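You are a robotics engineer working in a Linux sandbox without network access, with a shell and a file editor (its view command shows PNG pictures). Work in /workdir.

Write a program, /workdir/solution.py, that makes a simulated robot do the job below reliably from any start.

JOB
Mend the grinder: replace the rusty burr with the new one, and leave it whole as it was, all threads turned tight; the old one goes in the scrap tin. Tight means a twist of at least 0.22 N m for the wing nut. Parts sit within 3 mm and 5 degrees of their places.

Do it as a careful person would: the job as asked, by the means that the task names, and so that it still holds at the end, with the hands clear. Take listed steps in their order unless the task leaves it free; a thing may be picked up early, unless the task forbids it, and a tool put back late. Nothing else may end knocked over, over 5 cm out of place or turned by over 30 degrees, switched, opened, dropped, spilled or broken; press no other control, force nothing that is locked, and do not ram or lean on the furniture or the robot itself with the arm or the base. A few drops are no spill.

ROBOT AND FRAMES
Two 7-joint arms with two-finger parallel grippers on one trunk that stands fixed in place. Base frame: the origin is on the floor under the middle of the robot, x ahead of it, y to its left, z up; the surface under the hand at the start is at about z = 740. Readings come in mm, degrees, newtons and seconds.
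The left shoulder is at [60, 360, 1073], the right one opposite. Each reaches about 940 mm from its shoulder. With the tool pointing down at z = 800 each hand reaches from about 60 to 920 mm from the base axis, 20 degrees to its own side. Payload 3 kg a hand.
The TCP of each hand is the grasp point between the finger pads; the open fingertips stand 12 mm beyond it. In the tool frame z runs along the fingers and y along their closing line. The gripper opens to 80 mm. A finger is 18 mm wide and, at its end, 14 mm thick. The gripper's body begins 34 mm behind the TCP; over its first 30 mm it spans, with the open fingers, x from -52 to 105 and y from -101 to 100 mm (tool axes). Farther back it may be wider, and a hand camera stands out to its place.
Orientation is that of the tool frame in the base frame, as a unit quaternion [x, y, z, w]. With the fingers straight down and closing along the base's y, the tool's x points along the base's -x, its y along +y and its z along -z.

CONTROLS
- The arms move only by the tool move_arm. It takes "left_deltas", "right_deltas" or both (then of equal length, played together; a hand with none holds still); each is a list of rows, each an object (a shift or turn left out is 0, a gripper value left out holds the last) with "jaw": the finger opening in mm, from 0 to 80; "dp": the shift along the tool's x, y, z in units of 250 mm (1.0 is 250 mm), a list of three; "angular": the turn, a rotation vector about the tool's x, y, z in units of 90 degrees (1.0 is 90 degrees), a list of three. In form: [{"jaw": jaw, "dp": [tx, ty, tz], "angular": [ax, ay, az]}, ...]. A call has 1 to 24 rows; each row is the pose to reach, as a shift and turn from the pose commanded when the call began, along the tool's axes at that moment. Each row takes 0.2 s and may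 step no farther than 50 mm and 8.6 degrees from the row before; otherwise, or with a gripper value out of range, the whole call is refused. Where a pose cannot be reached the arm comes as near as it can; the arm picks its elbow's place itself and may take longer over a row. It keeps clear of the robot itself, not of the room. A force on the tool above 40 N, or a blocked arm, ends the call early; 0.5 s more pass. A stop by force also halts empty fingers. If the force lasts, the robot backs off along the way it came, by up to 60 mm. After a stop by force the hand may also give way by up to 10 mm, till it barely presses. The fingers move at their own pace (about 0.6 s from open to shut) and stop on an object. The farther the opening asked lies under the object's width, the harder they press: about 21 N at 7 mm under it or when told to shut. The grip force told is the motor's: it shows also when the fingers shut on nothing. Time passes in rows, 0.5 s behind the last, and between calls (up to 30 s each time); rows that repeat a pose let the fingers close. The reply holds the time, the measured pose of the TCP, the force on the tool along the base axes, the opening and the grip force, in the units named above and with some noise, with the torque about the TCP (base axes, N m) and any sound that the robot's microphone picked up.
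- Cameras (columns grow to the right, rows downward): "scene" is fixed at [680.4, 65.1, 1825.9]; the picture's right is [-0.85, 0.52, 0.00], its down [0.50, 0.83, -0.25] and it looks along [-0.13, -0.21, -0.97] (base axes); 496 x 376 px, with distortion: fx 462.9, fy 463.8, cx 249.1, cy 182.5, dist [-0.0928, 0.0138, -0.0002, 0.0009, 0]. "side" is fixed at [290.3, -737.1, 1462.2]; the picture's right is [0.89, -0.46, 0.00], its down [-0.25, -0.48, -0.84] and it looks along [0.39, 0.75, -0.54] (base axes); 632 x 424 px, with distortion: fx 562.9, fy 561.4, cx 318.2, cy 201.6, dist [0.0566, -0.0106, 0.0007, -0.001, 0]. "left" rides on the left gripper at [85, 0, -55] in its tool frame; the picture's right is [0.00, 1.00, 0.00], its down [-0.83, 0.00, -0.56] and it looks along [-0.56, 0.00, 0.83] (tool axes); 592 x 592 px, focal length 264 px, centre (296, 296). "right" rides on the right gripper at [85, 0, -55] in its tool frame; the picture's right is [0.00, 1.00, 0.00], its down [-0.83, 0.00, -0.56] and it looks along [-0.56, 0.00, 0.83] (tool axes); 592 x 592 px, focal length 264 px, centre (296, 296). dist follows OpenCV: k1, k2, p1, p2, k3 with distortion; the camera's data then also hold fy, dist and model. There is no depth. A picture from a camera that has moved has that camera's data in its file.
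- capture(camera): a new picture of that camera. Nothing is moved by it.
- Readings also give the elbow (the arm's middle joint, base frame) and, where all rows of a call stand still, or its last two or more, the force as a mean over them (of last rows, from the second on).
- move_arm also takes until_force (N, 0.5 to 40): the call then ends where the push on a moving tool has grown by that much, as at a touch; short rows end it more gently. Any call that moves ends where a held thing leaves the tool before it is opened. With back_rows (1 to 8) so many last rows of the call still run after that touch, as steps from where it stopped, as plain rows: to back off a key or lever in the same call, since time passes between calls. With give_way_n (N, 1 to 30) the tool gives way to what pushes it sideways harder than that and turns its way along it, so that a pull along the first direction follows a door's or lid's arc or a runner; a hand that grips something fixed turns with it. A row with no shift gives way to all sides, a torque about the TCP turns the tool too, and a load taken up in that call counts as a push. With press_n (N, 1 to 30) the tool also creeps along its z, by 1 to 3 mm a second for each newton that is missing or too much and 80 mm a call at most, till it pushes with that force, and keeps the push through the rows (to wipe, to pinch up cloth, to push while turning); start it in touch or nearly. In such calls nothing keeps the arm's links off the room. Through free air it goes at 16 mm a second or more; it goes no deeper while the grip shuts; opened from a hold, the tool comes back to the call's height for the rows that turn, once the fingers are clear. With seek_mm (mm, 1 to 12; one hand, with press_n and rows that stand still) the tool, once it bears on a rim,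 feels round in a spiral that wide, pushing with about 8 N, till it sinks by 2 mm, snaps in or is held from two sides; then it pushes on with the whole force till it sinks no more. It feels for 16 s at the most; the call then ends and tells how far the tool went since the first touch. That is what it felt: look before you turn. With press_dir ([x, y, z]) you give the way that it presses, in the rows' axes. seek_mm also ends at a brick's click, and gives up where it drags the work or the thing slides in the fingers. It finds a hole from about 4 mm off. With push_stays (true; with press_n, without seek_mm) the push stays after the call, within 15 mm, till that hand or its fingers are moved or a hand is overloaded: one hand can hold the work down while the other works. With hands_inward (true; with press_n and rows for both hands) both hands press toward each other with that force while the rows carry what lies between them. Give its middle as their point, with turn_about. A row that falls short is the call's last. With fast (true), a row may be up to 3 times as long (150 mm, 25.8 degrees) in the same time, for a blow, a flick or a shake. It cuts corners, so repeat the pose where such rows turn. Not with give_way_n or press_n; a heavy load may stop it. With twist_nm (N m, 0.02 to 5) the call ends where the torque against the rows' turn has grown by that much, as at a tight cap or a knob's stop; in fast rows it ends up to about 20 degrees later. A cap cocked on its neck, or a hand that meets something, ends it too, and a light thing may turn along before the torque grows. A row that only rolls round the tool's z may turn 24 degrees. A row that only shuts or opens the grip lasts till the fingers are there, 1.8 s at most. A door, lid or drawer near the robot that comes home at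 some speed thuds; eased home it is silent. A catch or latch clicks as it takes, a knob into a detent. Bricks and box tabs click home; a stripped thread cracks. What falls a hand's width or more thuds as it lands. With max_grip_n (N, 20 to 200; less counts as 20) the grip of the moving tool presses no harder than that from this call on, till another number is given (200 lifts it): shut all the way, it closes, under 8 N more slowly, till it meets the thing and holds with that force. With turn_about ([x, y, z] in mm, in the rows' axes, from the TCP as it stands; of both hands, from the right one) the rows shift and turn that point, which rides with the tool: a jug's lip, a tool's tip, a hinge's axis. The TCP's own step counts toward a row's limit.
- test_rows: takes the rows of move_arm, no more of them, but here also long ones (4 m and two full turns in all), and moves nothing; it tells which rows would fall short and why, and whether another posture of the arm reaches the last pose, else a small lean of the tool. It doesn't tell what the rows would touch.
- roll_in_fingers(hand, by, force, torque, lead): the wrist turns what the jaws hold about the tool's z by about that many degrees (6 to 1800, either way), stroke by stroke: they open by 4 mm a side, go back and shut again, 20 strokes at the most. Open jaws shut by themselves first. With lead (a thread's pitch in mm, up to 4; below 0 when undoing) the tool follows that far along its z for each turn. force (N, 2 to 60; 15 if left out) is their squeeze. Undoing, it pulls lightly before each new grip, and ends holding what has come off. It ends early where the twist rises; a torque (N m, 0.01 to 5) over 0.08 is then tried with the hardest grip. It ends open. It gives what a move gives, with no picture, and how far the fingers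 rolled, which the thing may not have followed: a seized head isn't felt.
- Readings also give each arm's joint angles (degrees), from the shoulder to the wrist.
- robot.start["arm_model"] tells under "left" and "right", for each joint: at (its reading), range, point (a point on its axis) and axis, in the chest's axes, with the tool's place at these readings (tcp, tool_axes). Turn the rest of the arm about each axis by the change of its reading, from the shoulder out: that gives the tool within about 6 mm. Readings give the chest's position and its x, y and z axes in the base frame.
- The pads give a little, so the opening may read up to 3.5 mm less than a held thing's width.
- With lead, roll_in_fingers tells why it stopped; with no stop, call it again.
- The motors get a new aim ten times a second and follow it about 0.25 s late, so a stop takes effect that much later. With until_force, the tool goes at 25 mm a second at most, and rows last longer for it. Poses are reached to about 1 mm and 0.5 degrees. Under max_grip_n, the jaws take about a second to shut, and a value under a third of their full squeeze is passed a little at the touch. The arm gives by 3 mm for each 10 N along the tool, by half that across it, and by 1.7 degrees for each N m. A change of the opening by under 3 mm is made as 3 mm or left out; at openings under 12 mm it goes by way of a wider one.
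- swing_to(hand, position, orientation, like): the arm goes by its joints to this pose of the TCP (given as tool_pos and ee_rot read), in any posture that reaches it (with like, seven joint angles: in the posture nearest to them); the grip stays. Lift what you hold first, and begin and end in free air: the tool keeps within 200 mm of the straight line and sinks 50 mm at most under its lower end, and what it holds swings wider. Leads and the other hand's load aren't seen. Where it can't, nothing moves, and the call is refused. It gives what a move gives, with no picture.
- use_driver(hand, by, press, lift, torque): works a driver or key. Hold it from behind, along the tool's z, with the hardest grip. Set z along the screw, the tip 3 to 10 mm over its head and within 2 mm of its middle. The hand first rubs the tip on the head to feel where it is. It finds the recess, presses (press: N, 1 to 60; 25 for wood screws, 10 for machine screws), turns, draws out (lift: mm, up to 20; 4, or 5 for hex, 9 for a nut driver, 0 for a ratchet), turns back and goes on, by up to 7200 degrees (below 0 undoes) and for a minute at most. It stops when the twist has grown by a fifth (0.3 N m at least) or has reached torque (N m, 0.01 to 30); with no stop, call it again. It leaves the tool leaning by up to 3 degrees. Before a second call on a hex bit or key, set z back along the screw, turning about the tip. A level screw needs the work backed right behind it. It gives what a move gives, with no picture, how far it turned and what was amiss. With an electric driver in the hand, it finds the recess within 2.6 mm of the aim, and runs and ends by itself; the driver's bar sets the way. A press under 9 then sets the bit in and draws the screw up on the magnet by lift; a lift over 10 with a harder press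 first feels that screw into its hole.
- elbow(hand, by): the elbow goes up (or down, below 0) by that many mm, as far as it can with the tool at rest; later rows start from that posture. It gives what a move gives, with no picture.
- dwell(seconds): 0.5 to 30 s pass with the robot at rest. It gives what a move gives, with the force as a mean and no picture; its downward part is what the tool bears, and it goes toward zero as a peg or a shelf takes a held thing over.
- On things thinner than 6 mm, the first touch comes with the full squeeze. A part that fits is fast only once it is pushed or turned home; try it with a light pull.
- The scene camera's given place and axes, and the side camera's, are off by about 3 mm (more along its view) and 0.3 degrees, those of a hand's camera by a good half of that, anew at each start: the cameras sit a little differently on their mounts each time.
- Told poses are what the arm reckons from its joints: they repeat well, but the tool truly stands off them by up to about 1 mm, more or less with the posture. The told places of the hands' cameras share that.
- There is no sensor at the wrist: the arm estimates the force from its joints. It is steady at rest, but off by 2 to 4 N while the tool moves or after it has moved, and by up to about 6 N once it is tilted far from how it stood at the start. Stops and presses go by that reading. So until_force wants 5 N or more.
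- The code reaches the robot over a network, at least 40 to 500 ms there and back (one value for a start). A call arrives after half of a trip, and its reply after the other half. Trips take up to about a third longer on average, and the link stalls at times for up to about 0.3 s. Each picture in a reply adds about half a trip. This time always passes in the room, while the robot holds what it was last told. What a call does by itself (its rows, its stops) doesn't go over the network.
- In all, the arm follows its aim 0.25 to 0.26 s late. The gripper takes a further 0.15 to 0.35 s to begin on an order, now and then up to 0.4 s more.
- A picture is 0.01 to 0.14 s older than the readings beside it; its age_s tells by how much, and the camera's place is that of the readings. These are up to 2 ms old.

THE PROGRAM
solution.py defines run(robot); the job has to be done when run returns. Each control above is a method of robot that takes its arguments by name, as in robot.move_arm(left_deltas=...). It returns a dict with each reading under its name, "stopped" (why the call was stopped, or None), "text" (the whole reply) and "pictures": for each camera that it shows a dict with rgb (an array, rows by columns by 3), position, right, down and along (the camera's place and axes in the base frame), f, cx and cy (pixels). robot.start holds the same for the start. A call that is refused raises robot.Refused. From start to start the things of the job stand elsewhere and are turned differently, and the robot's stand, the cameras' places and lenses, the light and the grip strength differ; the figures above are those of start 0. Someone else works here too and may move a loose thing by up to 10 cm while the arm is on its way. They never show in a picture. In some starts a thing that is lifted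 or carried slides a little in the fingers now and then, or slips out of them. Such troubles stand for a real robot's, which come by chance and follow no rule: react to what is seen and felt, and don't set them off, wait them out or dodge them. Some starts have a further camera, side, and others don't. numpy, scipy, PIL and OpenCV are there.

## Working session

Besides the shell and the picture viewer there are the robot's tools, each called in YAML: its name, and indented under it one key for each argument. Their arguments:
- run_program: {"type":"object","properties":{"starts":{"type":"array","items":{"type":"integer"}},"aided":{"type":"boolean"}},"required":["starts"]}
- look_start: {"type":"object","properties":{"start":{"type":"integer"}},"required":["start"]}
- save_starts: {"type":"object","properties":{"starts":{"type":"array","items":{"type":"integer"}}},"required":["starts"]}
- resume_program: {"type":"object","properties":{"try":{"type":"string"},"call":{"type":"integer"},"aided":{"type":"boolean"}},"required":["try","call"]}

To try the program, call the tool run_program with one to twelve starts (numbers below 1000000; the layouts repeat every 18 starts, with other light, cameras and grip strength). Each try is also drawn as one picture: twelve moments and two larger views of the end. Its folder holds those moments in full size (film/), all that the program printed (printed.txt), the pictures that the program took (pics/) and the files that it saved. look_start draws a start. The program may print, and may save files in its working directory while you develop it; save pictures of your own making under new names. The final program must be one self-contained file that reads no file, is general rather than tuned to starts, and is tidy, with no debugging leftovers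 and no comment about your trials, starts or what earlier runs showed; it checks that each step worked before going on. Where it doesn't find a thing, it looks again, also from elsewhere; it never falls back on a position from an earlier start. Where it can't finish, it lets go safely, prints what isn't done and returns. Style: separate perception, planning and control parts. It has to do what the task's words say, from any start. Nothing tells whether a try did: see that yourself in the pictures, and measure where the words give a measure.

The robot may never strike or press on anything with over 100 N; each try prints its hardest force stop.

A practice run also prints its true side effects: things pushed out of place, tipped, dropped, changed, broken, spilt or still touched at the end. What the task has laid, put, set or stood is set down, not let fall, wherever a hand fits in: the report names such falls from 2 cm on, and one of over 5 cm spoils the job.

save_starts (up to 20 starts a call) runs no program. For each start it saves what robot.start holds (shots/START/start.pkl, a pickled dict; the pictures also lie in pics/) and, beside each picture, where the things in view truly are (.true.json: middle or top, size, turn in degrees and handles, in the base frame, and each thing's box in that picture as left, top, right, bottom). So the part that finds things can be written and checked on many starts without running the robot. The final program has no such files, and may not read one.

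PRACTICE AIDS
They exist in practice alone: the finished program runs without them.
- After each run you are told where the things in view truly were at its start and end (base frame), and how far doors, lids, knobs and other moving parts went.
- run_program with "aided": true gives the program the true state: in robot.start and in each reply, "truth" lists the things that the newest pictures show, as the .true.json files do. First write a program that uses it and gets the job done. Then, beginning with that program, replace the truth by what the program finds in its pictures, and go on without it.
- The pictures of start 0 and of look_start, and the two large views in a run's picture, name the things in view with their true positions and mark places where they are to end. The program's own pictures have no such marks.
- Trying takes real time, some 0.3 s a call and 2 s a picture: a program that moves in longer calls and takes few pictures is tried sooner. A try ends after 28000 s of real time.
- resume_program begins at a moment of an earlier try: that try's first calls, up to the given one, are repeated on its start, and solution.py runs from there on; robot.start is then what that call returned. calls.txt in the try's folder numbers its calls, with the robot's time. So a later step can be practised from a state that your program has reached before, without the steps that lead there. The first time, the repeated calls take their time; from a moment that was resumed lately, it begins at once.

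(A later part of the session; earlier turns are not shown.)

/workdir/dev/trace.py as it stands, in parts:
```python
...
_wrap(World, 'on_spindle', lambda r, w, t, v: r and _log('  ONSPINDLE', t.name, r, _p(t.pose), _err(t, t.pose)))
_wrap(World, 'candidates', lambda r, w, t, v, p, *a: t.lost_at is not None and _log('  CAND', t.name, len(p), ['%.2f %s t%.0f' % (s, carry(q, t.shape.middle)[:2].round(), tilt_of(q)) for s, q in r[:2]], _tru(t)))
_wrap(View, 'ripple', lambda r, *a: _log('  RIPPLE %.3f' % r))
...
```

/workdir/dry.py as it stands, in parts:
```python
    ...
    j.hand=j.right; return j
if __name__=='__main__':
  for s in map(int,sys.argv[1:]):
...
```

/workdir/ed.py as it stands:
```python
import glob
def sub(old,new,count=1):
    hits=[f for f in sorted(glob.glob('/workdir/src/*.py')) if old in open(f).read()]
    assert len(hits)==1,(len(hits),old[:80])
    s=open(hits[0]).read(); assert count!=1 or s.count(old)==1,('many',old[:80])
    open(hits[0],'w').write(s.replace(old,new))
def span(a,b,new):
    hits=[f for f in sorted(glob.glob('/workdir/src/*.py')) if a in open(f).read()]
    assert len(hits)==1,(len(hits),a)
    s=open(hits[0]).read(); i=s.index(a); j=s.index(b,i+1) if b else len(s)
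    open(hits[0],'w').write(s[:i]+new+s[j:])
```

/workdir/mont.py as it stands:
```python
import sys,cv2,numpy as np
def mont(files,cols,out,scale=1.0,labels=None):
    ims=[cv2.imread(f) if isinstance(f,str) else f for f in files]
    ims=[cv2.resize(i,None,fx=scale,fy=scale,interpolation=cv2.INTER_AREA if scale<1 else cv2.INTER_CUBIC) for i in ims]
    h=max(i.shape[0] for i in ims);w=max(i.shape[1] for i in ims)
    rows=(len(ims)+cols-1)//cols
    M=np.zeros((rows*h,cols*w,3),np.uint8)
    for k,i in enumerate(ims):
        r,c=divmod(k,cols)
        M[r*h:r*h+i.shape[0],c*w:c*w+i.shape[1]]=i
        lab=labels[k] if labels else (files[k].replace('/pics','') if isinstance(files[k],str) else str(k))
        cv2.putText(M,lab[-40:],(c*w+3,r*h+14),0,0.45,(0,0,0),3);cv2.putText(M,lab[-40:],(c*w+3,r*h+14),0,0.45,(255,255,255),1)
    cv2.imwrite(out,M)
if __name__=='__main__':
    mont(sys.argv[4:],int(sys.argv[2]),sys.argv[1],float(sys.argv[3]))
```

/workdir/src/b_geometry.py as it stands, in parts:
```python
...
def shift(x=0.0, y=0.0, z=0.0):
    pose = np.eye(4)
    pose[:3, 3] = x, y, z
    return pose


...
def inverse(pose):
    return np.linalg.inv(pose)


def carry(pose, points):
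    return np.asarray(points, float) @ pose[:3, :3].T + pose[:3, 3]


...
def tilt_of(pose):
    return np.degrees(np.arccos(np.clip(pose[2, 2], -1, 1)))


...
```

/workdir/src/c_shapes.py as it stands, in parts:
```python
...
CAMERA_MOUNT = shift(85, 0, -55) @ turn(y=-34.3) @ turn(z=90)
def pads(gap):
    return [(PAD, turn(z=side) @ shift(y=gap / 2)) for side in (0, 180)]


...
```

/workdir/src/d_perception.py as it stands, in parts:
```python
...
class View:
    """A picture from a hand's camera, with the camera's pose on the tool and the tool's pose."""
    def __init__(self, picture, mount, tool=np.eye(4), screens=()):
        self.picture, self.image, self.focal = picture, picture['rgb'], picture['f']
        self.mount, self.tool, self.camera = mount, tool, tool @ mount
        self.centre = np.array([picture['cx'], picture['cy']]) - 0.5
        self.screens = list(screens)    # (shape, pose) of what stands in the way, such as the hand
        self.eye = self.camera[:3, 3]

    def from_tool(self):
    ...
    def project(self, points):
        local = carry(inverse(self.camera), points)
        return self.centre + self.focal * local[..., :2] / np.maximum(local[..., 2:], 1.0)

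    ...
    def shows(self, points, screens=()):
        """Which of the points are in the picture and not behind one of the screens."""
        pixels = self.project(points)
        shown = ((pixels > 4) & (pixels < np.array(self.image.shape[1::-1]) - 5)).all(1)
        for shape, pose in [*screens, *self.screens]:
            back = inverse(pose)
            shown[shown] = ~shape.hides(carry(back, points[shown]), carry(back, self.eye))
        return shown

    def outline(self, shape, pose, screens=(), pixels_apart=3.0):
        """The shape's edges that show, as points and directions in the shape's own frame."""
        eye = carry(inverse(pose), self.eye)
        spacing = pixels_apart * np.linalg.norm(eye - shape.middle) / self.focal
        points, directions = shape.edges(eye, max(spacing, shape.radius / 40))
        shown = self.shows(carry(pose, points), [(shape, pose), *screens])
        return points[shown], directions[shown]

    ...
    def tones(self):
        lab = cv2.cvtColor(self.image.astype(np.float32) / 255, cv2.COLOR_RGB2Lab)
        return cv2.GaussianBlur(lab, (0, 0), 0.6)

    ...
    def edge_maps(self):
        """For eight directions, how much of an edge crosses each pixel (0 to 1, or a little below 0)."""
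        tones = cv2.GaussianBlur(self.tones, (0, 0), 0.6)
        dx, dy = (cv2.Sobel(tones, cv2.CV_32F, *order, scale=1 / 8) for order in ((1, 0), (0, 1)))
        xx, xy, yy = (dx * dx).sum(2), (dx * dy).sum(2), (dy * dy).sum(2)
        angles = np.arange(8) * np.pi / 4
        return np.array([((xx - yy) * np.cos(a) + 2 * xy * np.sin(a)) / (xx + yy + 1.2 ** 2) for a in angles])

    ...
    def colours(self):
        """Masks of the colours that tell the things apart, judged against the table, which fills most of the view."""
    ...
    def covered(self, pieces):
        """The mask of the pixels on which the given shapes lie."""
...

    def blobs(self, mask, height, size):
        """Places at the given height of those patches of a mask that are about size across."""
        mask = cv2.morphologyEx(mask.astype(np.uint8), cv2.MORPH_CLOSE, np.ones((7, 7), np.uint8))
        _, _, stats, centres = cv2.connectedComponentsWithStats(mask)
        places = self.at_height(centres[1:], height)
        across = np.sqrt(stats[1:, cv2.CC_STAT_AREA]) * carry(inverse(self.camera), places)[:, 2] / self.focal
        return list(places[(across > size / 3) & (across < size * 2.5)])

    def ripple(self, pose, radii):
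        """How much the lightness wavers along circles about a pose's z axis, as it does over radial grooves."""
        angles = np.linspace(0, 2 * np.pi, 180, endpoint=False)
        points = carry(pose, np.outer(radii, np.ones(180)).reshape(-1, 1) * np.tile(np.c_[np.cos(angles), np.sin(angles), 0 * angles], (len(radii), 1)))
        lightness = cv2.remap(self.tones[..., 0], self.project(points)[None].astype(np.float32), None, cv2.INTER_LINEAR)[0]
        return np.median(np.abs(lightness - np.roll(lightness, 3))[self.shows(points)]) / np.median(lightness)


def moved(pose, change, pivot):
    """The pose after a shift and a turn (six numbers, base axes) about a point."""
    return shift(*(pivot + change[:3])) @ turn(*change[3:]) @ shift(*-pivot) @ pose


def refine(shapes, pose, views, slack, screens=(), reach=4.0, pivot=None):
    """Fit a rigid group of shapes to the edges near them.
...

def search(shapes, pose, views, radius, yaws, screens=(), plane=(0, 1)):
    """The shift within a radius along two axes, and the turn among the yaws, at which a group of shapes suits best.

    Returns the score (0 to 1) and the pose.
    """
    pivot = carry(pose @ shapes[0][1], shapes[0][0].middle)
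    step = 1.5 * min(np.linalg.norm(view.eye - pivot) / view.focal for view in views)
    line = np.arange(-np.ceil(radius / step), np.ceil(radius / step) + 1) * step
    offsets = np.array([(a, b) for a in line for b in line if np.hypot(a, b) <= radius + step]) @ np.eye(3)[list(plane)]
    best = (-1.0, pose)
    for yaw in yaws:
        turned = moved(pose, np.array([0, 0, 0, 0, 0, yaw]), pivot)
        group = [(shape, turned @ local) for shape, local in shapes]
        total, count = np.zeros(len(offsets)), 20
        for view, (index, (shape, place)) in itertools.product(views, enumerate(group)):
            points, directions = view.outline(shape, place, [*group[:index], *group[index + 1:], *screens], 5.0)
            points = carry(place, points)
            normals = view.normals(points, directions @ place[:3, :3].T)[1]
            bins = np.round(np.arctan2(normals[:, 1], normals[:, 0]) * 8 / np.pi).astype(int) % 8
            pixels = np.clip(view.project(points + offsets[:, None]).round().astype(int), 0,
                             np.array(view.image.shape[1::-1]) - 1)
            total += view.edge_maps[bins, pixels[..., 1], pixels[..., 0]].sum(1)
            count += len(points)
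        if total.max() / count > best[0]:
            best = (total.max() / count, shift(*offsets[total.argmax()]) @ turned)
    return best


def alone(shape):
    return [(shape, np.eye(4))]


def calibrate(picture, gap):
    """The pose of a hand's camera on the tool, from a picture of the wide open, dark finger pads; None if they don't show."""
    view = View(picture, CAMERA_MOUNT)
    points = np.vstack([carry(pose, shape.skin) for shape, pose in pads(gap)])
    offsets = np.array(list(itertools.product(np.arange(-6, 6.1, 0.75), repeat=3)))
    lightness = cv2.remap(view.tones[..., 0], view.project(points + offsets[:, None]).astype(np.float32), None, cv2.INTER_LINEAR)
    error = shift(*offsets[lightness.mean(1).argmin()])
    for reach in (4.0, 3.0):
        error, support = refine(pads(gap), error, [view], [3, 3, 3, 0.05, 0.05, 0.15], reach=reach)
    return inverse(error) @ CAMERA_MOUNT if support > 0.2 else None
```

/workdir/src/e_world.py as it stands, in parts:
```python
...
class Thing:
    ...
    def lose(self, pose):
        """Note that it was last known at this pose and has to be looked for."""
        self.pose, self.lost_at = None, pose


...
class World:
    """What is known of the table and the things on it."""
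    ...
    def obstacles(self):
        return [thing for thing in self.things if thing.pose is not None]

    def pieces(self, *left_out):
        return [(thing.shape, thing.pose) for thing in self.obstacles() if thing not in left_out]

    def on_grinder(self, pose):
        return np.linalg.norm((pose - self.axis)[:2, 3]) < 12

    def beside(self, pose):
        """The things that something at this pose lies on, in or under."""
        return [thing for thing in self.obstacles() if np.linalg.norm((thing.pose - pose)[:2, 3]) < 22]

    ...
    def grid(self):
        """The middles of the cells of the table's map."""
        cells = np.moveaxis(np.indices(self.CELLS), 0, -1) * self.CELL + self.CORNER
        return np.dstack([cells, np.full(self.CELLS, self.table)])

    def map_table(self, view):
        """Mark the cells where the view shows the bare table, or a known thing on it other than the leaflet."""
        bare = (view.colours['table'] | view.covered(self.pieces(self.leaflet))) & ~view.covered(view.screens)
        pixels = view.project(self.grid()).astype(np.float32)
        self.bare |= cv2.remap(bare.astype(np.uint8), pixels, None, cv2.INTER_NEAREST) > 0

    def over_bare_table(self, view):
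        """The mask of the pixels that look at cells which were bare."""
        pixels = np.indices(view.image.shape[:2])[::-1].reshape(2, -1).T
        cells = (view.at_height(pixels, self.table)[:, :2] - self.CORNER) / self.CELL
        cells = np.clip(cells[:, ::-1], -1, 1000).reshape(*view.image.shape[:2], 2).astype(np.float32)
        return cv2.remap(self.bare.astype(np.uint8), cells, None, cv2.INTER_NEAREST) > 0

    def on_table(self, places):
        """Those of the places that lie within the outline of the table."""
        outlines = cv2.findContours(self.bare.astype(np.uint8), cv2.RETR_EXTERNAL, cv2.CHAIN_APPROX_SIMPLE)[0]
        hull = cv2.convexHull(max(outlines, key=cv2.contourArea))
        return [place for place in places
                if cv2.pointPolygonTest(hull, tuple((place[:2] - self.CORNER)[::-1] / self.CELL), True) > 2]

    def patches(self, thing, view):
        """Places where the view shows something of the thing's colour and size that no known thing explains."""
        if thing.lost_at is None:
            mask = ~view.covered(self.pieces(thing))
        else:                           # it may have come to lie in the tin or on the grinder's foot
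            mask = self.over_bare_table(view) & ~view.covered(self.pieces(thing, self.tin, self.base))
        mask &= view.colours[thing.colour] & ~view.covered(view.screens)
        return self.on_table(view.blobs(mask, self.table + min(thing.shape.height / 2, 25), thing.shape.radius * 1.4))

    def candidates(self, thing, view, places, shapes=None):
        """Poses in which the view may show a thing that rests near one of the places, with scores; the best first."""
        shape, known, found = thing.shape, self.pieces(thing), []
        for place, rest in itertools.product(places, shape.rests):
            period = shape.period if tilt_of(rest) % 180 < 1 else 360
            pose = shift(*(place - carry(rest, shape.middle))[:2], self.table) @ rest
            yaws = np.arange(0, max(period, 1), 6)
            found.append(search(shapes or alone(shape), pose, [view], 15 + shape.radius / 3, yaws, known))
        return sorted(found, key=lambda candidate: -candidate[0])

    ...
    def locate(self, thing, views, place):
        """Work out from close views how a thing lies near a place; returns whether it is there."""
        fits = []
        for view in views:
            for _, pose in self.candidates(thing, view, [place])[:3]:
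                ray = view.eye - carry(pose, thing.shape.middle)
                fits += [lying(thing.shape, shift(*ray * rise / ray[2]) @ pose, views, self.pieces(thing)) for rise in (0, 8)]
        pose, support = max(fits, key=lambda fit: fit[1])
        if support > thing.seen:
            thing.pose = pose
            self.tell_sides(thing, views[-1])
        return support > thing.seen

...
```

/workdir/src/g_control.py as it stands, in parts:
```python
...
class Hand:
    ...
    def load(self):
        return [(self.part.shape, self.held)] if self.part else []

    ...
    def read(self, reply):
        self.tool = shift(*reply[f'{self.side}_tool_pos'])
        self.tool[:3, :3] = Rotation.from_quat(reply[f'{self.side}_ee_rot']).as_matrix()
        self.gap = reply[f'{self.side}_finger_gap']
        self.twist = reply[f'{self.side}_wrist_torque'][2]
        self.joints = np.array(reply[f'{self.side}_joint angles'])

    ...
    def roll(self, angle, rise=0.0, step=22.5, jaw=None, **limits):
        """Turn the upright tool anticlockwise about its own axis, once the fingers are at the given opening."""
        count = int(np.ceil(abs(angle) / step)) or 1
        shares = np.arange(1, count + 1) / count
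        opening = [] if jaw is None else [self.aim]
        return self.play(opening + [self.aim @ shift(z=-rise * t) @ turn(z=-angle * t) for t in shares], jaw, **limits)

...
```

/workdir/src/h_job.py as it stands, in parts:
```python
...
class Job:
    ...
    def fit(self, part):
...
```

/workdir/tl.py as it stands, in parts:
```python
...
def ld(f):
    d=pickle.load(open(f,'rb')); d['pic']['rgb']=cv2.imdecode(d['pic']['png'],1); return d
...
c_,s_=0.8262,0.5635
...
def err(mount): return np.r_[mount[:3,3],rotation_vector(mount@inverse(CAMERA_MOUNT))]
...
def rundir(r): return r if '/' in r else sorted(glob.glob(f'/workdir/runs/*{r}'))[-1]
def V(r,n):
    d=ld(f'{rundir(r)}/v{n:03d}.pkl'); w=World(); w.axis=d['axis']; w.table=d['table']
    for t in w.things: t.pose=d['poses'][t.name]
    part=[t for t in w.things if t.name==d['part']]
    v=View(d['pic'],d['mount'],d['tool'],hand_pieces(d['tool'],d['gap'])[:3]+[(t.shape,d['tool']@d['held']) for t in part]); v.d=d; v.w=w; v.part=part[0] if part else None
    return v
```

View /workdir/v/a.png

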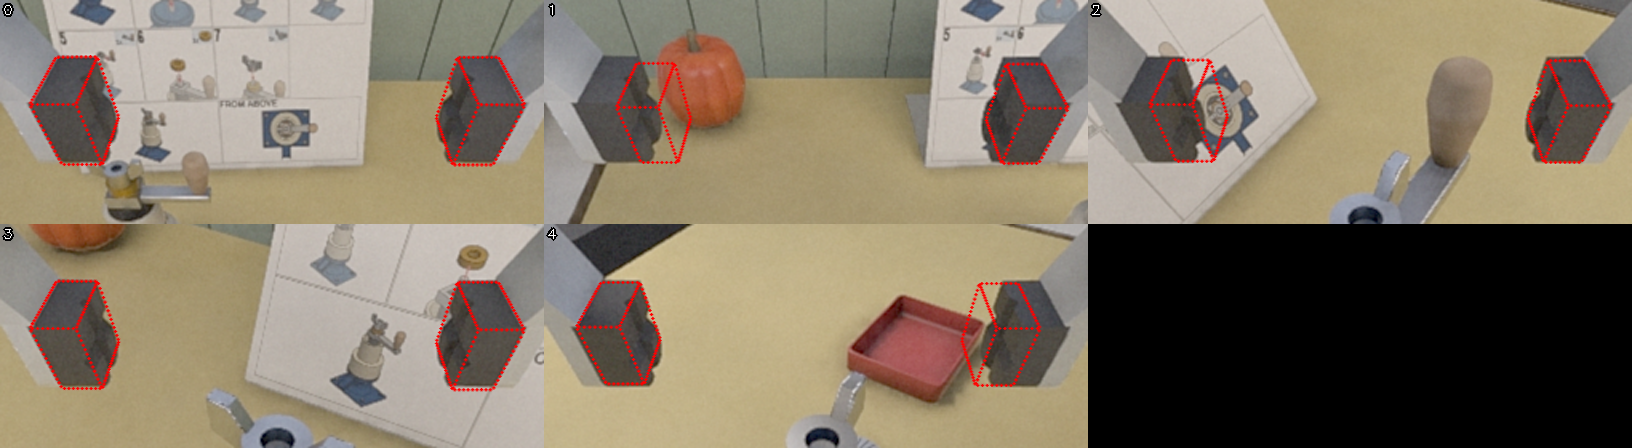

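```bash
cd /workdir && cat > cal.py <<'E'
from tl import *
import time,os
def calib2(picture, gap, dbg=False):
    view = View(picture, CAMERA_MOUNT)
    offsets = np.array(list(itertools.product(np.arange(-5, 5.1, 0.4), repeat=3)))
    scores = sum(view.scores(shape, pose, offsets)[0] for shape, pose in pads(gap))
    error = shift(*offsets[scores.argmax()])
    error, support = refine(pads(gap), error, [view], [3, 3, 3, 0.05, 0.05, 0.15], reach=3.0)
    return inverse(error) @ CAMERA_MOUNT, support
def scores(view, shape, pose, offsets, screens=()):
    points, directions = view.outline(shape, pose, screens, 5.0)
    points = carry(pose, points)
    normals = view.normals(points, directions @ pose[:3, :3].T)[1]
    bins = np.round(np.arctan2(normals[:, 1], normals[:, 0]) * 8 / np.pi).astype(int) % 8
    pixels = np.clip(view.project(points + offsets[:, None]).round().astype(int), 0, np.array(view.image.shape[1::-1]) - 1)
    return view.edge_maps[bins, pixels[..., 1], pixels[..., 0]].sum(1), len(points)
View.scores=scores
sets={}
for d in sorted(glob.glob('data/*')):
    P=[ld(f) for f in sorted(glob.glob(d+'/d*.pkl'))[:9]]
    sets[d]=[(p['pic'],p['gap']) for p in P if p['gap']>78][:5]
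for d in sorted(glob.glob('runs/01[79]*')):
    P=[ld(f) for f in sorted(glob.glob(d+'/v*.pkl'))[:9]]
    sets[d]=[(p['pic'],p['gap']) for p in P if p['gap']>78][:7]
for d in sorted(glob.glob('shots/*'),key=lambda s:int(s.split('/')[1])):
    S=pickle.load(open(d+'/start.pkl','rb'))
    for c in ('left','right'): sets[d+c]=[(S['pictures'][c],80.)]
single=[]
for k,ps in sets.items():
    if not ps: continue
    t=time.time(); R=[calib2(*p) for p in ps]; E=np.array([err(m)[:3] for m,s in R])
    if len(ps)>1: print(k,len(ps),np.median(E,0),'dev',np.abs(E-np.median(E,0)).max(0),'sup %.2f'%min(s for m,s in R),'%.1fs'%((time.time()-t)/len(ps)))
    else: single.append(np.r_[E[0],R[0][1]])
single=np.array(single); print(len(single),single.mean(0),single.std(0),single.min(0),single.max(0))
E
python3 cal.py
```

```text
data/0 4 [ 85.57  -1.15 -54.92] dev [4.53 6.11 4.51] sup 0.25 0.2s
data/1 4 [ 84.2   -0.3  -55.02] dev [0.78 4.03 1.57] sup 0.17 0.2s
data/18 3 [ 86.02  -2.19 -55.95] dev [1.84 0.04 3.27] sup 0.10 0.2s
data/19 3 [ 84.52  -1.95 -54.36] dev [0.39 7.18 4.78] sup 0.07 0.2s
data/2 4 [ 83.63  -0.33 -54.19] dev [0.34 1.04 2.67] sup 0.12 0.2s
data/20 3 [ 83.99  -0.88 -55.89] dev [4.48 3.07 1.09] sup 0.12 0.2s
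data/21 3 [ 86.86  -0.2  -55.88] dev [4.52 4.83 2.94] sup 0.20 0.2s
data/22 3 [ 82.75  -2.   -52.3 ] dev [1.93 2.23 3.85] sup 0.17 0.2s
data/23 3 [ 87.02  -1.67 -55.98] dev [1.48 0.64 5.23] sup 0.13 0.2s
data/24 3 [ 84.33   0.76 -56.31] dev [2.22 4.26 6.28] sup 0.08 0.2s
data/25 3 [ 85.32  -0.85 -56.96] dev [4.5  4.54 6.06] sup 0.20 0.2s
data/26 3 [ 84.99  -2.21 -53.33] dev [0.96 0.08 3.57] sup 0.08 0.2s
data/27 3 [ 86.49   0.61 -55.21] dev [6.15 1.6  1.64] sup 0.16 0.2s
data/28 3 [ 85.59   0.73 -57.58] dev [1.08 3.68 0.37] sup 0.07 0.2s
data/29 3 [ 85.83  -0.83 -53.93] dev [2.68 3.2  0.11] sup 0.21 0.2s
data/30 3 [ 86.18   1.57 -57.67] dev [0.07 0.22 6.91] sup 0.28 0.2s
data/31 3 [ 85.27  -0.39 -56.76] dev [3.72 1.94 4.97] sup 0.19 0.2s
data/32 3 [ 84.49   1.34 -52.91] dev [3.93 0.45 2.94] sup 0.23 0.2s
data/33 3 [ 83.82  -0.74 -53.95] dev [5.9  4.89 2.97] sup 0.07 0.2s
data/34 3 [ 86.15   0.03 -57.11] dev [2.36 5.21 0.94] sup 0.20 0.2s
data/35 3 [ 86.74   1.36 -56.84] dev [1.51 3.94 0.59] sup 0.08 0.2s
runs/017_start5 5 [ 84.8   -1.74 -55.38] dev [0.03 0.04 0.05] sup 0.31 0.2s
runs/017_start9 5 [ 83.74  -1.99 -53.35] dev [0.12 0.16 0.07] sup 0.30 0.2s
runs/019_start0 5 [ 85.49  -1.17 -54.92] dev [0.16 0.1  0.16] sup 0.34 0.2s
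runs/019_start1 7 [ 84.17  -0.27 -55.01] dev [0.06 0.08 0.07] sup 0.31 0.2s
runs/019_start2 5 [ 83.51  -0.41 -54.15] dev [0.14 0.11 0.09] sup 0.41 0.2s
runs/019_start3 5 [ 84.29  -0.85 -53.2 ] dev [0.11 0.21 0.08] sup 0.34 0.2s
36 [ 84.67  -0.28 -54.66   0.36] [1.1  1.   1.74 0.04] [ 83.12  -2.15 -59.32   0.29] [ 87.74   1.77 -51.89   0.46]
```

```bash
cd /workdir && python3 - <<'E'
from ed import *
span("def search(shapes","def alone",'''def search(shapes, pose, views, radius, yaws, screens=(), plane=(0, 1)):
    """The shift within a radius along two axes, and the turn among the yaws, at which a group of shapes suits best.

    Returns the score (0 to 1) and the pose.
    """
    pivot = carry(pose @ shapes[0][1], shapes[0][0].middle)
    step = 1.5 * min(np.linalg.norm(view.eye - pivot) / view.focal for view in views)
    line = np.arange(-np.ceil(radius / step), np.ceil(radius / step) + 1) * step
    offsets = np.array([(a, b) for a in line for b in line if np.hypot(a, b) <= radius + step]) @ np.eye(3)[list(plane)]
    best = (-1.0, pose)
    for yaw in yaws:
        turned = moved(pose, np.array([0, 0, 0, 0, 0, yaw]), pivot)
        scores = edge_scores([(shape, turned @ local) for shape, local in shapes], views, offsets, screens)
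        if scores.max() > best[0]:
            best = (scores.max(), shift(*offsets[scores.argmax()]) @ turned)
    return best


''')
sub('''def search(shapes, pose,''','''def edge_scores(group, views, offsets, screens=()):
    """For each of the shifts, how well the outlines of a group of placed shapes lie on edges (0 to 1)."""
    total, count = np.zeros(len(offsets)), 20
    for view, (index, (shape, pose)) in itertools.product(views, enumerate(group)):
        points, directions = view.outline(shape, pose, [*group[:index], *group[index + 1:], *screens], 5.0)
        points = carry(pose, points)
        normals = view.normals(points, directions @ pose[:3, :3].T)[1]
        bins = np.round(np.arctan2(normals[:, 1], normals[:, 0]) * 8 / np.pi).astype(int) % 8
        pixels = np.clip(view.project(points + offsets[:, None]).round().astype(int), 0, view.size - 1)
        total += view.edge_maps[bins, pixels[..., 1], pixels[..., 0]].sum(1)
        count += len(points)
    return total / count


def search(shapes, pose,''')
sub("""        self.eye = self.camera[:3, 3]
""","""        self.eye, self.size = self.camera[:3, 3], np.array(self.image.shape[1::-1])
""")
sub("(pixels < np.array(self.image.shape[1::-1]) - 5)","(pixels < self.size - 5)")
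span("def calibrate(",None,'''def calibrate(picture, gap):
    """The pose of a hand's camera on the tool, from a picture of the wide open finger pads; None if they don't show."""
    views = [View(picture, CAMERA_MOUNT)]
    offsets = np.array(list(itertools.product(np.arange(-6, 6.1, 0.4), repeat=3)))
    error = shift(*offsets[edge_scores(pads(gap), views, offsets).argmax()])
    error, support = refine(pads(gap), error, views, [3, 3, 3, 0.05, 0.05, 0.15], reach=3.0)
    return inverse(error) @ CAMERA_MOUNT if support > 0.2 else None
''')
E
python3 - <<'E'
s=open('/workdir/cal.py').read()
i=s.index('def calib2'); j=s.index('sets={}')
s=s[:i]+"def calib2(p,g):\n    m=calibrate(p,g); return (m,1) if m is not None else (shift(),0)\n"+s[j:]
s=s.replace("if p['gap']>78][:5]","if p['gap']>78 and p['pic']['f']<330][:5]")
open('/workdir/cal.py','w').write(s)
E
cd /workdir; python3 cal.py
```

```text
data/0 3 [ 85.57  -1.17 -54.95] dev [0.12 0.02 0.05] sup 1.00 0.4s
data/1 3 [ 84.14  -0.25 -55.01] dev [0.06 0.1  0.02] sup 1.00 0.3s
data/18 2 [ 86.06  -2.23 -55.88] dev [0.04 0.   0.01] sup 1.00 0.3s
data/19 2 [ 84.51  -2.   -54.39] dev [0.   0.05 0.03] sup 1.00 0.3s
data/2 3 [ 83.65  -0.34 -54.19] dev [0.08 0.04 0.07] sup 1.00 0.3s
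data/20 2 [ 83.89  -0.93 -55.85] dev [0.05 0.03 0.  ] sup 1.00 0.2s
data/21 2 [ 86.9   -0.15 -55.92] dev [0.01 0.04 0.03] sup 1.00 0.2s
data/22 2 [ 82.78  -1.94 -52.29] dev [0.03 0.05 0.01] sup 1.00 0.3s
data/23 2 [ 87.06  -1.73 -56.01] dev [0.   0.07 0.02] sup 1.00 0.3s
data/24 2 [ 84.35   0.74 -56.32] dev [0.05 0.   0.  ] sup 1.00 0.3s
data/25 2 [ 85.29  -0.8  -56.96] dev [0.05 0.02 0.04] sup 1.00 0.3s
data/26 2 [ 84.99  -2.18 -53.37] dev [0.01 0.03 0.02] sup 1.00 0.3s
data/27 2 [ 86.55   0.56 -55.27] dev [0.04 0.05 0.04] sup 1.00 0.3s
data/28 2 [ 85.68   0.67 -57.57] dev [0.09 0.06 0.01] sup 1.00 0.3s
data/29 2 [ 85.74  -0.92 -53.99] dev [0.04 0.06 0.04] sup 1.00 0.3s
data/30 2 [ 86.18   1.63 -57.69] dev [0.02 0.06 0.01] sup 1.00 0.3s
data/31 2 [ 85.25  -0.33 -56.81] dev [0.03 0.06 0.01] sup 1.00 0.3s
data/32 2 [ 84.46   1.39 -52.94] dev [0.01 0.03 0.04] sup 1.00 0.3s
data/33 2 [ 83.76  -0.75 -53.94] dev [0.08 0.02 0.05] sup 1.00 0.3s
data/34 2 [ 86.17   0.05 -57.09] dev [0.05 0.03 0.02] sup 1.00 0.3s
data/35 2 [ 86.77   1.4  -56.8 ] dev [0.05 0.03 0.03] sup 1.00 0.3s
runs/017_start5 5 [ 84.8   -1.73 -55.37] dev [0.06 0.03 0.06] sup 1.00 0.3s
runs/017_start9 5 [ 83.74  -1.99 -53.35] dev [0.13 0.16 0.08] sup 1.00 0.3s
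runs/019_start0 5 [ 85.49  -1.16 -54.92] dev [0.16 0.06 0.15] sup 1.00 0.3s
runs/019_start1 7 [ 84.16  -0.3  -55.02] dev [0.08 0.12 0.08] sup 1.00 0.3s
runs/019_start2 5 [ 83.5   -0.36 -54.14] dev [0.16 0.12 0.11] sup 1.00 0.3s
runs/019_start3 5 [ 84.28  -0.85 -53.19] dev [0.09 0.22 0.08] sup 1.00 0.3s
36 [ 84.67  -0.29 -54.66   1.  ] [1.09 1.   1.73 0.  ] [ 83.1   -2.16 -59.32   1.  ] [ 87.59   1.77 -51.91   1.  ]
```

```bash
cd /workdir && python3 - <<'E'
from tl import *
ims=[]
for r,n in (('019_start2',11),('019_start2',13),('019_start0',61),('019_start0',66)):
    v=V(r,n); c=v.colours; im=v.image[...,::-1].copy()
    o=np.zeros_like(im); o[c['table']]=(0,120,120); o[c['blue']]=(255,0,0); o[c['red']]=(0,0,255); o[c['other']]=255
    o[v.covered(v.w.pieces()+v.screens)]//=2
    ims.append((im[::-1,::-1][80:500].copy(),o[::-1,::-1][80:500].copy()))
mont([a for a,b in ims]+[b for a,b in ims],4,'v/a.png',0.7)
E
```

```text
(no output)
```

View /workdir/v/a.png

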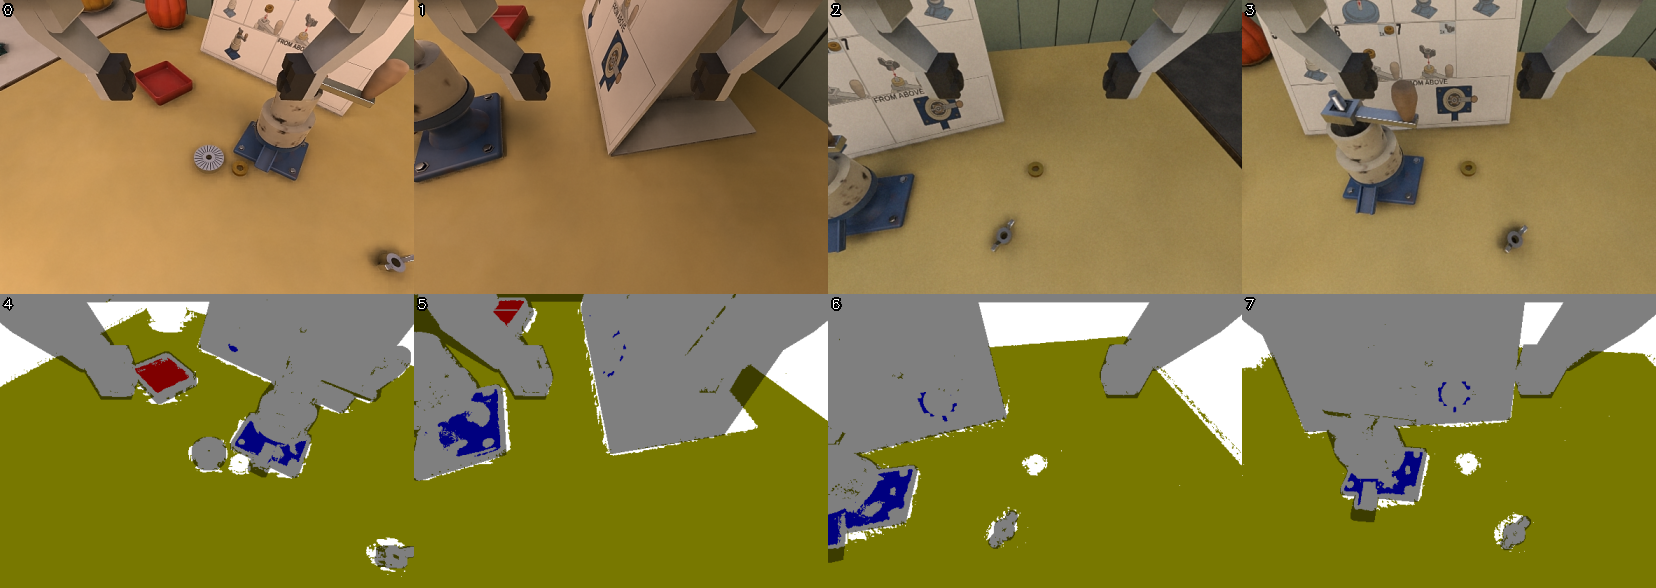

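```bash
cd /workdir && cat > fl.py <<'E'
from tl import *
import collections
R=collections.defaultdict(list)
for r in sorted(glob.glob('runs/01[79]*')):
    for f in sorted(glob.glob(r+'/v*.pkl'))[6:]:
        v=V(r,int(f[-7:-4]))
        for t in v.w.obstacles():
            if t.seat in (None,0) or v.w.on_grinder(t.pose) or len(v.w.beside(t.pose))>1: continue
            P=carry(t.pose,t.shape.skin); ok=v.shows(P,v.w.pieces(t))
            if ok.mean()<0.9 or np.linalg.norm(v.eye-t.middle)>600: continue
            px=v.project(P[ok]).round().astype(int)
            R[t.name].append([v.colours['other'][px[:,1],px[:,0]].mean(),1-v.colours['table'][px[:,1],px[:,0]].mean()])
for k,a in R.items(): print(k,len(a),np.percentile(a,[0,5,25,50],axis=0).T)
E
python3 fl.py; cat t2.py
```

```text
wing nut 51 [[0.61 0.65 0.7  0.73]
 [0.61 0.65 0.7  0.73]]
new burr 35 [[0.78 0.81 0.89 0.93]
 [0.78 0.81 0.89 0.93]]
bush 54 [[0.88 0.97 0.98 0.99]
 [0.88 0.97 0.98 0.99]]
crank 55 [[0.84 0.86 0.89 0.91]
 [0.84 0.86 0.89 0.91]]
bell 46 [[0.33 0.4  0.49 0.67]
 [0.33 0.4  0.49 0.67]]
runner 14 [[0.08 0.44 0.66 0.69]
 [0.08 0.44 0.66 0.69]]
from tl import *
import time
import tl
_r=refine
def rf(*a,**k):
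    p,s=_r(*a,**k); LOG.append(round(float(s),2)); return p,s
tl.refine=rf
ims=[];W={}
for s in map(int,sys.argv[1:]):
    LOG=[]
    ds=[dat(s,n) for n in (1,2,3)]; t=time.time()
    m=calibrate(ds[0]['pic'],ds[0]['gap']); vs=[rview(d,m) for d in ds]
    w=World(); miss=w.survey(vs)
    def T(n): return ([x for x in [tru(d,n) for d in ds+[dat(s,4)]] if x]+[dict(centre=[0,0,0],yaw=0)])[0]
    print(s,[x.name for x in miss],'%.1fs'%(time.time()-t),end=' ')
    if not miss: print('G',w.nut.middle-T('nut')['centre'],'%.1f %.1f'%(yaw_of(w.base.pose),yaw_of(w.crank.pose)),'B',w.new_burr.middle-T('burr')['centre'],'T',w.tin.middle-T('tin')['centre'],'%.1f'%wrap(yaw_of(w.tin.pose)-T('tin')['yaw'],180),'L',w.leaflet.pose[:2,3],'%.0f'%yaw_of(w.leaflet.pose),end='')
    print(LOG,flush=True)
    ims.append(overlay(vs[2],w.pieces(),1.3,box=(200,200,592,520)))
    pickle.dump(dict(poses={t.name:t.pose for t in w.things},bare=w.bare,table=w.table),open(f'data/{s}/world.pkl','wb'))
mont(ims,3,'v/a.png')
```

```bash
cd /workdir && python3 - <<'E'
from ed import *
span("    def blobs(self","    def ripple",'''    def sample(self, mask, points):
        """The values of a mask where a grid of points is seen; 0 outside the picture."""
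        return cv2.remap(mask.astype(np.float32), self.project(points).astype(np.float32), None, cv2.INTER_LINEAR)

''')
span("    def ripple(self","def moved",'''    def ripple(self, pose, radii):
        """How much the lightness wavers along circles about a pose's z axis, as it does over radial grooves."""
        angles = np.radians(np.arange(0, 360, 2))
        points = carry(pose, [np.c_[radius * np.cos(angles), radius * np.sin(angles), 0 * angles] for radius in radii])
        lightness = self.sample(self.tones[..., 0], points)
        wavering = np.abs(lightness - np.roll(lightness, 3, axis=1))
        return np.median(wavering.ravel()[self.shows(points.reshape(-1, 3))]) / np.median(lightness)


''')
span("    def map_table(self","    def candidates",'''    def map_table(self, view):
        """Mark the cells where the view shows the bare table, or a known thing on it other than the leaflet."""
        bare = (view.colours['table'] | view.covered(self.pieces(self.leaflet))) & ~view.covered(view.screens)
        self.bare |= view.sample(bare, self.grid()) > 0.5

    def table_top(self):
        """The mask of the cells that lie within the outline of the table."""
        outlines = cv2.findContours(self.bare.astype(np.uint8), cv2.RETR_EXTERNAL, cv2.CHAIN_APPROX_SIMPLE)[0]
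        return cv2.fillConvexPoly(np.zeros(self.CELLS, np.uint8), cv2.convexHull(max(outlines, key=cv2.contourArea)), 1)

    def patches(self, thing, view):
        """Places where the view shows something of the thing's colour and size that no known thing explains."""
        places = self.grid() + [0, 0, min(thing.shape.height / 2, 25)]
        coloured = view.colours[thing.colour] & ~view.covered(view.screens)
        shown = view.sample(coloured & ~view.covered(self.pieces(thing)), places)
        if thing.lost_at is not None:   # it may have come to lie in the tin or on the grinder's foot
            shown += view.sample(coloured & ~view.covered(self.pieces(thing, self.tin, self.base)), places)
            shown *= np.where(self.bare, 0.5, 0.25)
        spread = thing.shape.radius / 2 / self.CELL
        near, far = (cv2.GaussianBlur(shown * self.table_top(), (0, 0), spread * scale) for scale in (0.8, 2.4))
        peaks = (near - far == cv2.dilate(near - far, np.ones((7, 7)))) & (near - far > 0.07)
        return list(places[peaks][np.argsort((far - near)[peaks])[:8]])

    def presence(self, thing, pose, view):
        """How far (0 to 1) the view bears out that something other than the table fills the thing's outline at a pose."""
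        points = carry(pose, thing.shape.skin)
        filled = view.sample(~view.colours['table'], points[None])[0] * view.shows(points, self.pieces(thing))
        return min(1.0, filled.mean() / 0.45)

''')
sub('''            found.append(search(shapes or alone(shape), pose, [view], 15 + shape.radius / 3, yaws, known))
''','''            score, pose = search(shapes or alone(shape), pose, [view], 15 + shape.radius / 3, yaws, known)
            found.append((score * self.presence(thing, pose, view), pose))
''')
sub('''        pose, support = max(fits, key=lambda fit: fit[1])
        if support > thing.seen:
            thing.pose = pose
            self.tell_sides''','''        fits = [(pose, support * np.mean([self.presence(thing, pose, view) for view in views])) for pose, support in fits]
        pose, support = max(fits, key=lambda fit: fit[1])
        if support > thing.seen:
            thing.pose = pose
            self.tell_sides''')
E
cat > t3.py <<'E'
from tl import *
import time
def bare(r):
    S=pickle.load(open(sorted(glob.glob(rundir(r)+'/s*.pkl'))[-1],'rb')); return np.unpackbits(S['bare']).reshape(World.CELLS)>0
def lostview(r,n,name):
    v=V(r,n); w=v.w; w.bare=bare(r); t=[x for x in w.things if x.name==name][0]; t.lose(w.axis); return v,w,t
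if __name__=='__main__':
  for r,n,name in (('019_start2',11,'bush'),('019_start2',13,'bush'),('019_start0',61,'bush'),('019_start0',66,'bush'),('019_start0',66,'wing nut')):
    v,w,t=lostview(r,n,name); t0=time.time(); P=w.patches(t,v); C=w.candidates(t,v,P)
    print(r,n,np.round(P)[:,:2].tolist(),['%.2f %s t%.0f' % (s, carry(q, t.shape.middle)[:2].round(), tilt_of(q)) for s, q in C[:4]],'%.0fs'%(time.time()-t0))
E
python3 t3.py; python3 t2.py 18 19 20 21 22 23 24 25 26 27 28 29 30 31 32 33 34 35
```

```text
019_start2 11 [[865.0, 50.0], [590.0, -105.0], [1105.0, 275.0], [685.0, -70.0], [860.0, 15.0], [915.0, 490.0], [590.0, -340.0], [1100.0, 360.0]] ['0.52 [ 599. -107.] t0', '0.47 [1120.  360.] t90', '0.42 [665. -77.] t90', '0.38 [1110.  251.] t90'] 2s
019_start2 13 [[775.0, 110.0], [1005.0, -270.0], [795.0, 175.0], [720.0, -135.0], [840.0, -180.0], [720.0, -190.0], [845.0, -125.0], [720.0, -90.0]] ['0.48 [ 847. -130.] t90', '0.41 [ 844. -184.] t90', '0.32 [ 722. -117.] t90', '0.30 [792. 194.] t90'] 2s
019_start0 61 [[695.0, -465.0], [1110.0, -535.0], [1110.0, -475.0], [1105.0, -680.0], [615.0, -180.0], [1105.0, -655.0], [1105.0, -615.0], [1105.0, -720.0]] ['0.50 [ 691. -461.] t0', '0.40 [1132. -482.] t90', '0.36 [ 689. -459.] t90', '0.35 [1117. -700.] t90'] 1s
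019_start0 66 [[690.0, -330.0], [615.0, -205.0], [1105.0, -720.0], [945.0, 265.0], [595.0, -380.0], [785.0, -310.0], [700.0, -255.0], [1110.0, -475.0]] ['0.50 [ 701. -332.] t0', '0.47 [1125. -471.] t90', '0.36 [ 691. -251.] t90', '0.34 [ 598. -388.] t90'] 2s
019_start0 66 [[695.0, -330.0], [590.0, -395.0], [945.0, 255.0], [1100.0, -730.0], [1100.0, -800.0], [1110.0, -475.0], [780.0, -305.0], [1070.0, 355.0]] ['0.45 [ 590. -400.] t0', '0.44 [1114. -471.] t90', '0.38 [ 588. -398.] t180', '0.37 [1133. -467.] t90'] 9s
18 [] 17.0s G [ 2.2  -0.32  2.  ] -90.0 -89.6 B [ 1.7  -1.11  2.41] T [ 1.82 -2.25  1.9 ] -0.1 L [ 881.21 -188.94] -80[0.39, 0.49, 0.49, 0.22, 0.54, 0.63, 0.41, 0.43, 0.43, 0.68, 0.28, 0.23]
19 [] 12.5s G [ 0.08  1.59 -0.29] -89.9 -89.6 B [-0.34  1.25  0.57] T [ 1.94  3.77 -0.49] 0.1 L [1026.69 -240.62] -88[0.31, 0.49, 0.49, 0.53, 0.58, 0.57, 0.35, 0.65, 0.66, 0.26]
20 [] 13.6s G [ 0.79  1.04 -0.37] -90.1 -90.1 B [0.52 1.22 0.38] T [ 1.87  2.13 -0.11] -1.0 L [967.01 -55.45] -101[0.4, 0.59, 0.59, 0.67, 0.79, 0.64, 0.41, 0.82, 0.31, 0.22]
21 [] 13.0s G [2.81 1.27 1.57] -90.4 -89.9 B [2.78 1.25 2.2 ] T [ 5.75 -0.87  1.4 ] 0.6 L [ 972.61 -101.4 ] -79[0.33, 0.51, 0.52, 0.6, 0.7, 0.49, 0.33, 0.7, 0.69, 0.24]
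22 [] 13.2s G [1.02 2.27 0.47] -90.0 -89.6 B [2.23 2.08 0.58] T [1.02 1.58 1.26] -0.0 L [982.07 -20.59] -99[0.37, 0.59, 0.6, 0.66, 0.77, 0.28, 0.44, 0.8, 0.8, 0.3]
23 [] 15.3s G [ 0.69 -0.2  -0.19] -90.3 -90.5 B [ 0.06 -0.96  0.25] T [749.25 172.49 752.19] 50.7 L [ 965.84 -270.16] -96[0.39, 0.55, 0.56, 0.61, 0.69, 0.63, 0.47, 0.46, 0.72, 0.41, 0.71]
24 [] 14.3s G [ 1.43 -0.76  0.93] -90.4 -90.2 B [ 1.41 -0.5   1.14] T [779.26 106.91 753.06] -88.9 L [ 954.28 -324.97] -82[0.31, 0.53, 0.53, 0.61, 0.72, 0.48, 0.35, 0.76, 0.76, 0.19]
25 [] 12.6s G [ 1.59 -0.72 -0.24] -90.6 -90.8 B [0.86 0.11 0.15] T [3.32 0.99 0.08] -0.5 L [ 959.39 -213.23] -98[0.34, 0.57, 0.57, 0.62, 0.72, 0.65, 0.4, 0.76, 0.76, 0.21]
26 [] 11.6s G [1.65 0.3  0.13] -89.8 -90.2 B [0.41 0.24 0.61] T [3.21 1.71 0.23] -0.4 L [1013.99   29.09] -99[0.36, 0.59, 0.59, 0.65, 0.75, 0.55, 0.36, 0.25, 0.8, 0.33, 0.26]
27 [] 10.6s G [ 2.21 -0.71  0.66] -90.3 -90.4 B [ 1.27 -0.93  0.79] T [761.3  178.81 753.07] -80.7 L [ 987.57 -245.11] -83[0.32, 0.54, 0.54, 0.57, 0.66, 0.48, 0.34, 0.73, 0.73, 0.73]
28 [] 11.8s G [ 0.66  1.25 -0.96] -90.0 -89.7 B [-0.8   1.32 -0.33] T [755.09  94.92 751.38] -80.5 L [ 999.15 -270.52] -82[0.29, 0.51, 0.52, 0.56, 0.66, 0.44, 0.35, 0.62, 0.24, 0.2]
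29 [] 11.0s G [2.02 1.43 1.65] 89.8 -90.3 B [1.69 1.29 1.45] T [2.69 1.52 2.19] 0.0 L [1078.    -22.92] -90[0.3, 0.53, 0.52, 0.53, 0.54, 0.6, 0.53, 0.3, 0.65, 0.26, 0.18]
30 [] 14.7s G [ 0.4  -0.58  0.19] -90.1 -89.7 B [ 0.88 -0.97  0.54] T [777.28  80.2  752.02] -65.5 L [ 938.62 -318.7 ] -74[0.31, 0.49, 0.49, 0.53, 0.54, 0.4, 0.31, 0.64, 0.19, 0.14]
31 [] 11.1s G [ 0.84 -0.21 -0.29] -89.8 -90.5 B [-0.33 -0.74  0.15] T [1.28 1.24 0.26] -0.1 L [1057.06   79.18] -91[0.38, 0.61, 0.62, 0.62, 0.67, 0.76, 0.56, 0.39, 0.32, 0.87, 0.86, 0.29]
32 [] 14.2s G [ 1.54 -0.25  0.49] -90.5 -90.4 B [1.52 0.03 0.8 ] T [2.66 0.09 1.02] -0.6 L [ 950.53 -147.7 ] -76[0.36, 0.55, 0.54, 0.62, 0.71, 0.42, 0.39, 0.78, 0.78, 0.19]
33 [] 13.8s G [-0.5  -0.27 -0.32] -89.7 -90.0 B [-1.09 -0.14  0.41] T [ 0.78  0.62 -0.36] -0.5 L [992.   -68.87] -86[0.37, 0.63, 0.62, 0.69, 0.79, 0.71, 0.36, 0.83, 0.31, 0.24]
34 [] 13.3s G [ 2.09 -0.5   0.63] -90.4 -90.2 B [ 1.99 -0.46  0.71] T [3.9  0.22 0.67] -0.5 L [ 922.5  -216.62] -82[0.35, 0.57, 0.55, 0.63, 0.74, 0.53, 0.37, 0.77, 0.2, 0.23]
35 [] 14.4s G [ 1.05 -0.02 -0.3 ] -90.4 -90.2 B [ 1.02 -0.11 -0.04] T [2.59 0.4  0.09] 0.0 L [ 898.07 -173.77] -98[0.38, 0.57, 0.58, 0.66, 0.73, 0.56, 0.4, 0.84, 0.22, 0.32]
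```

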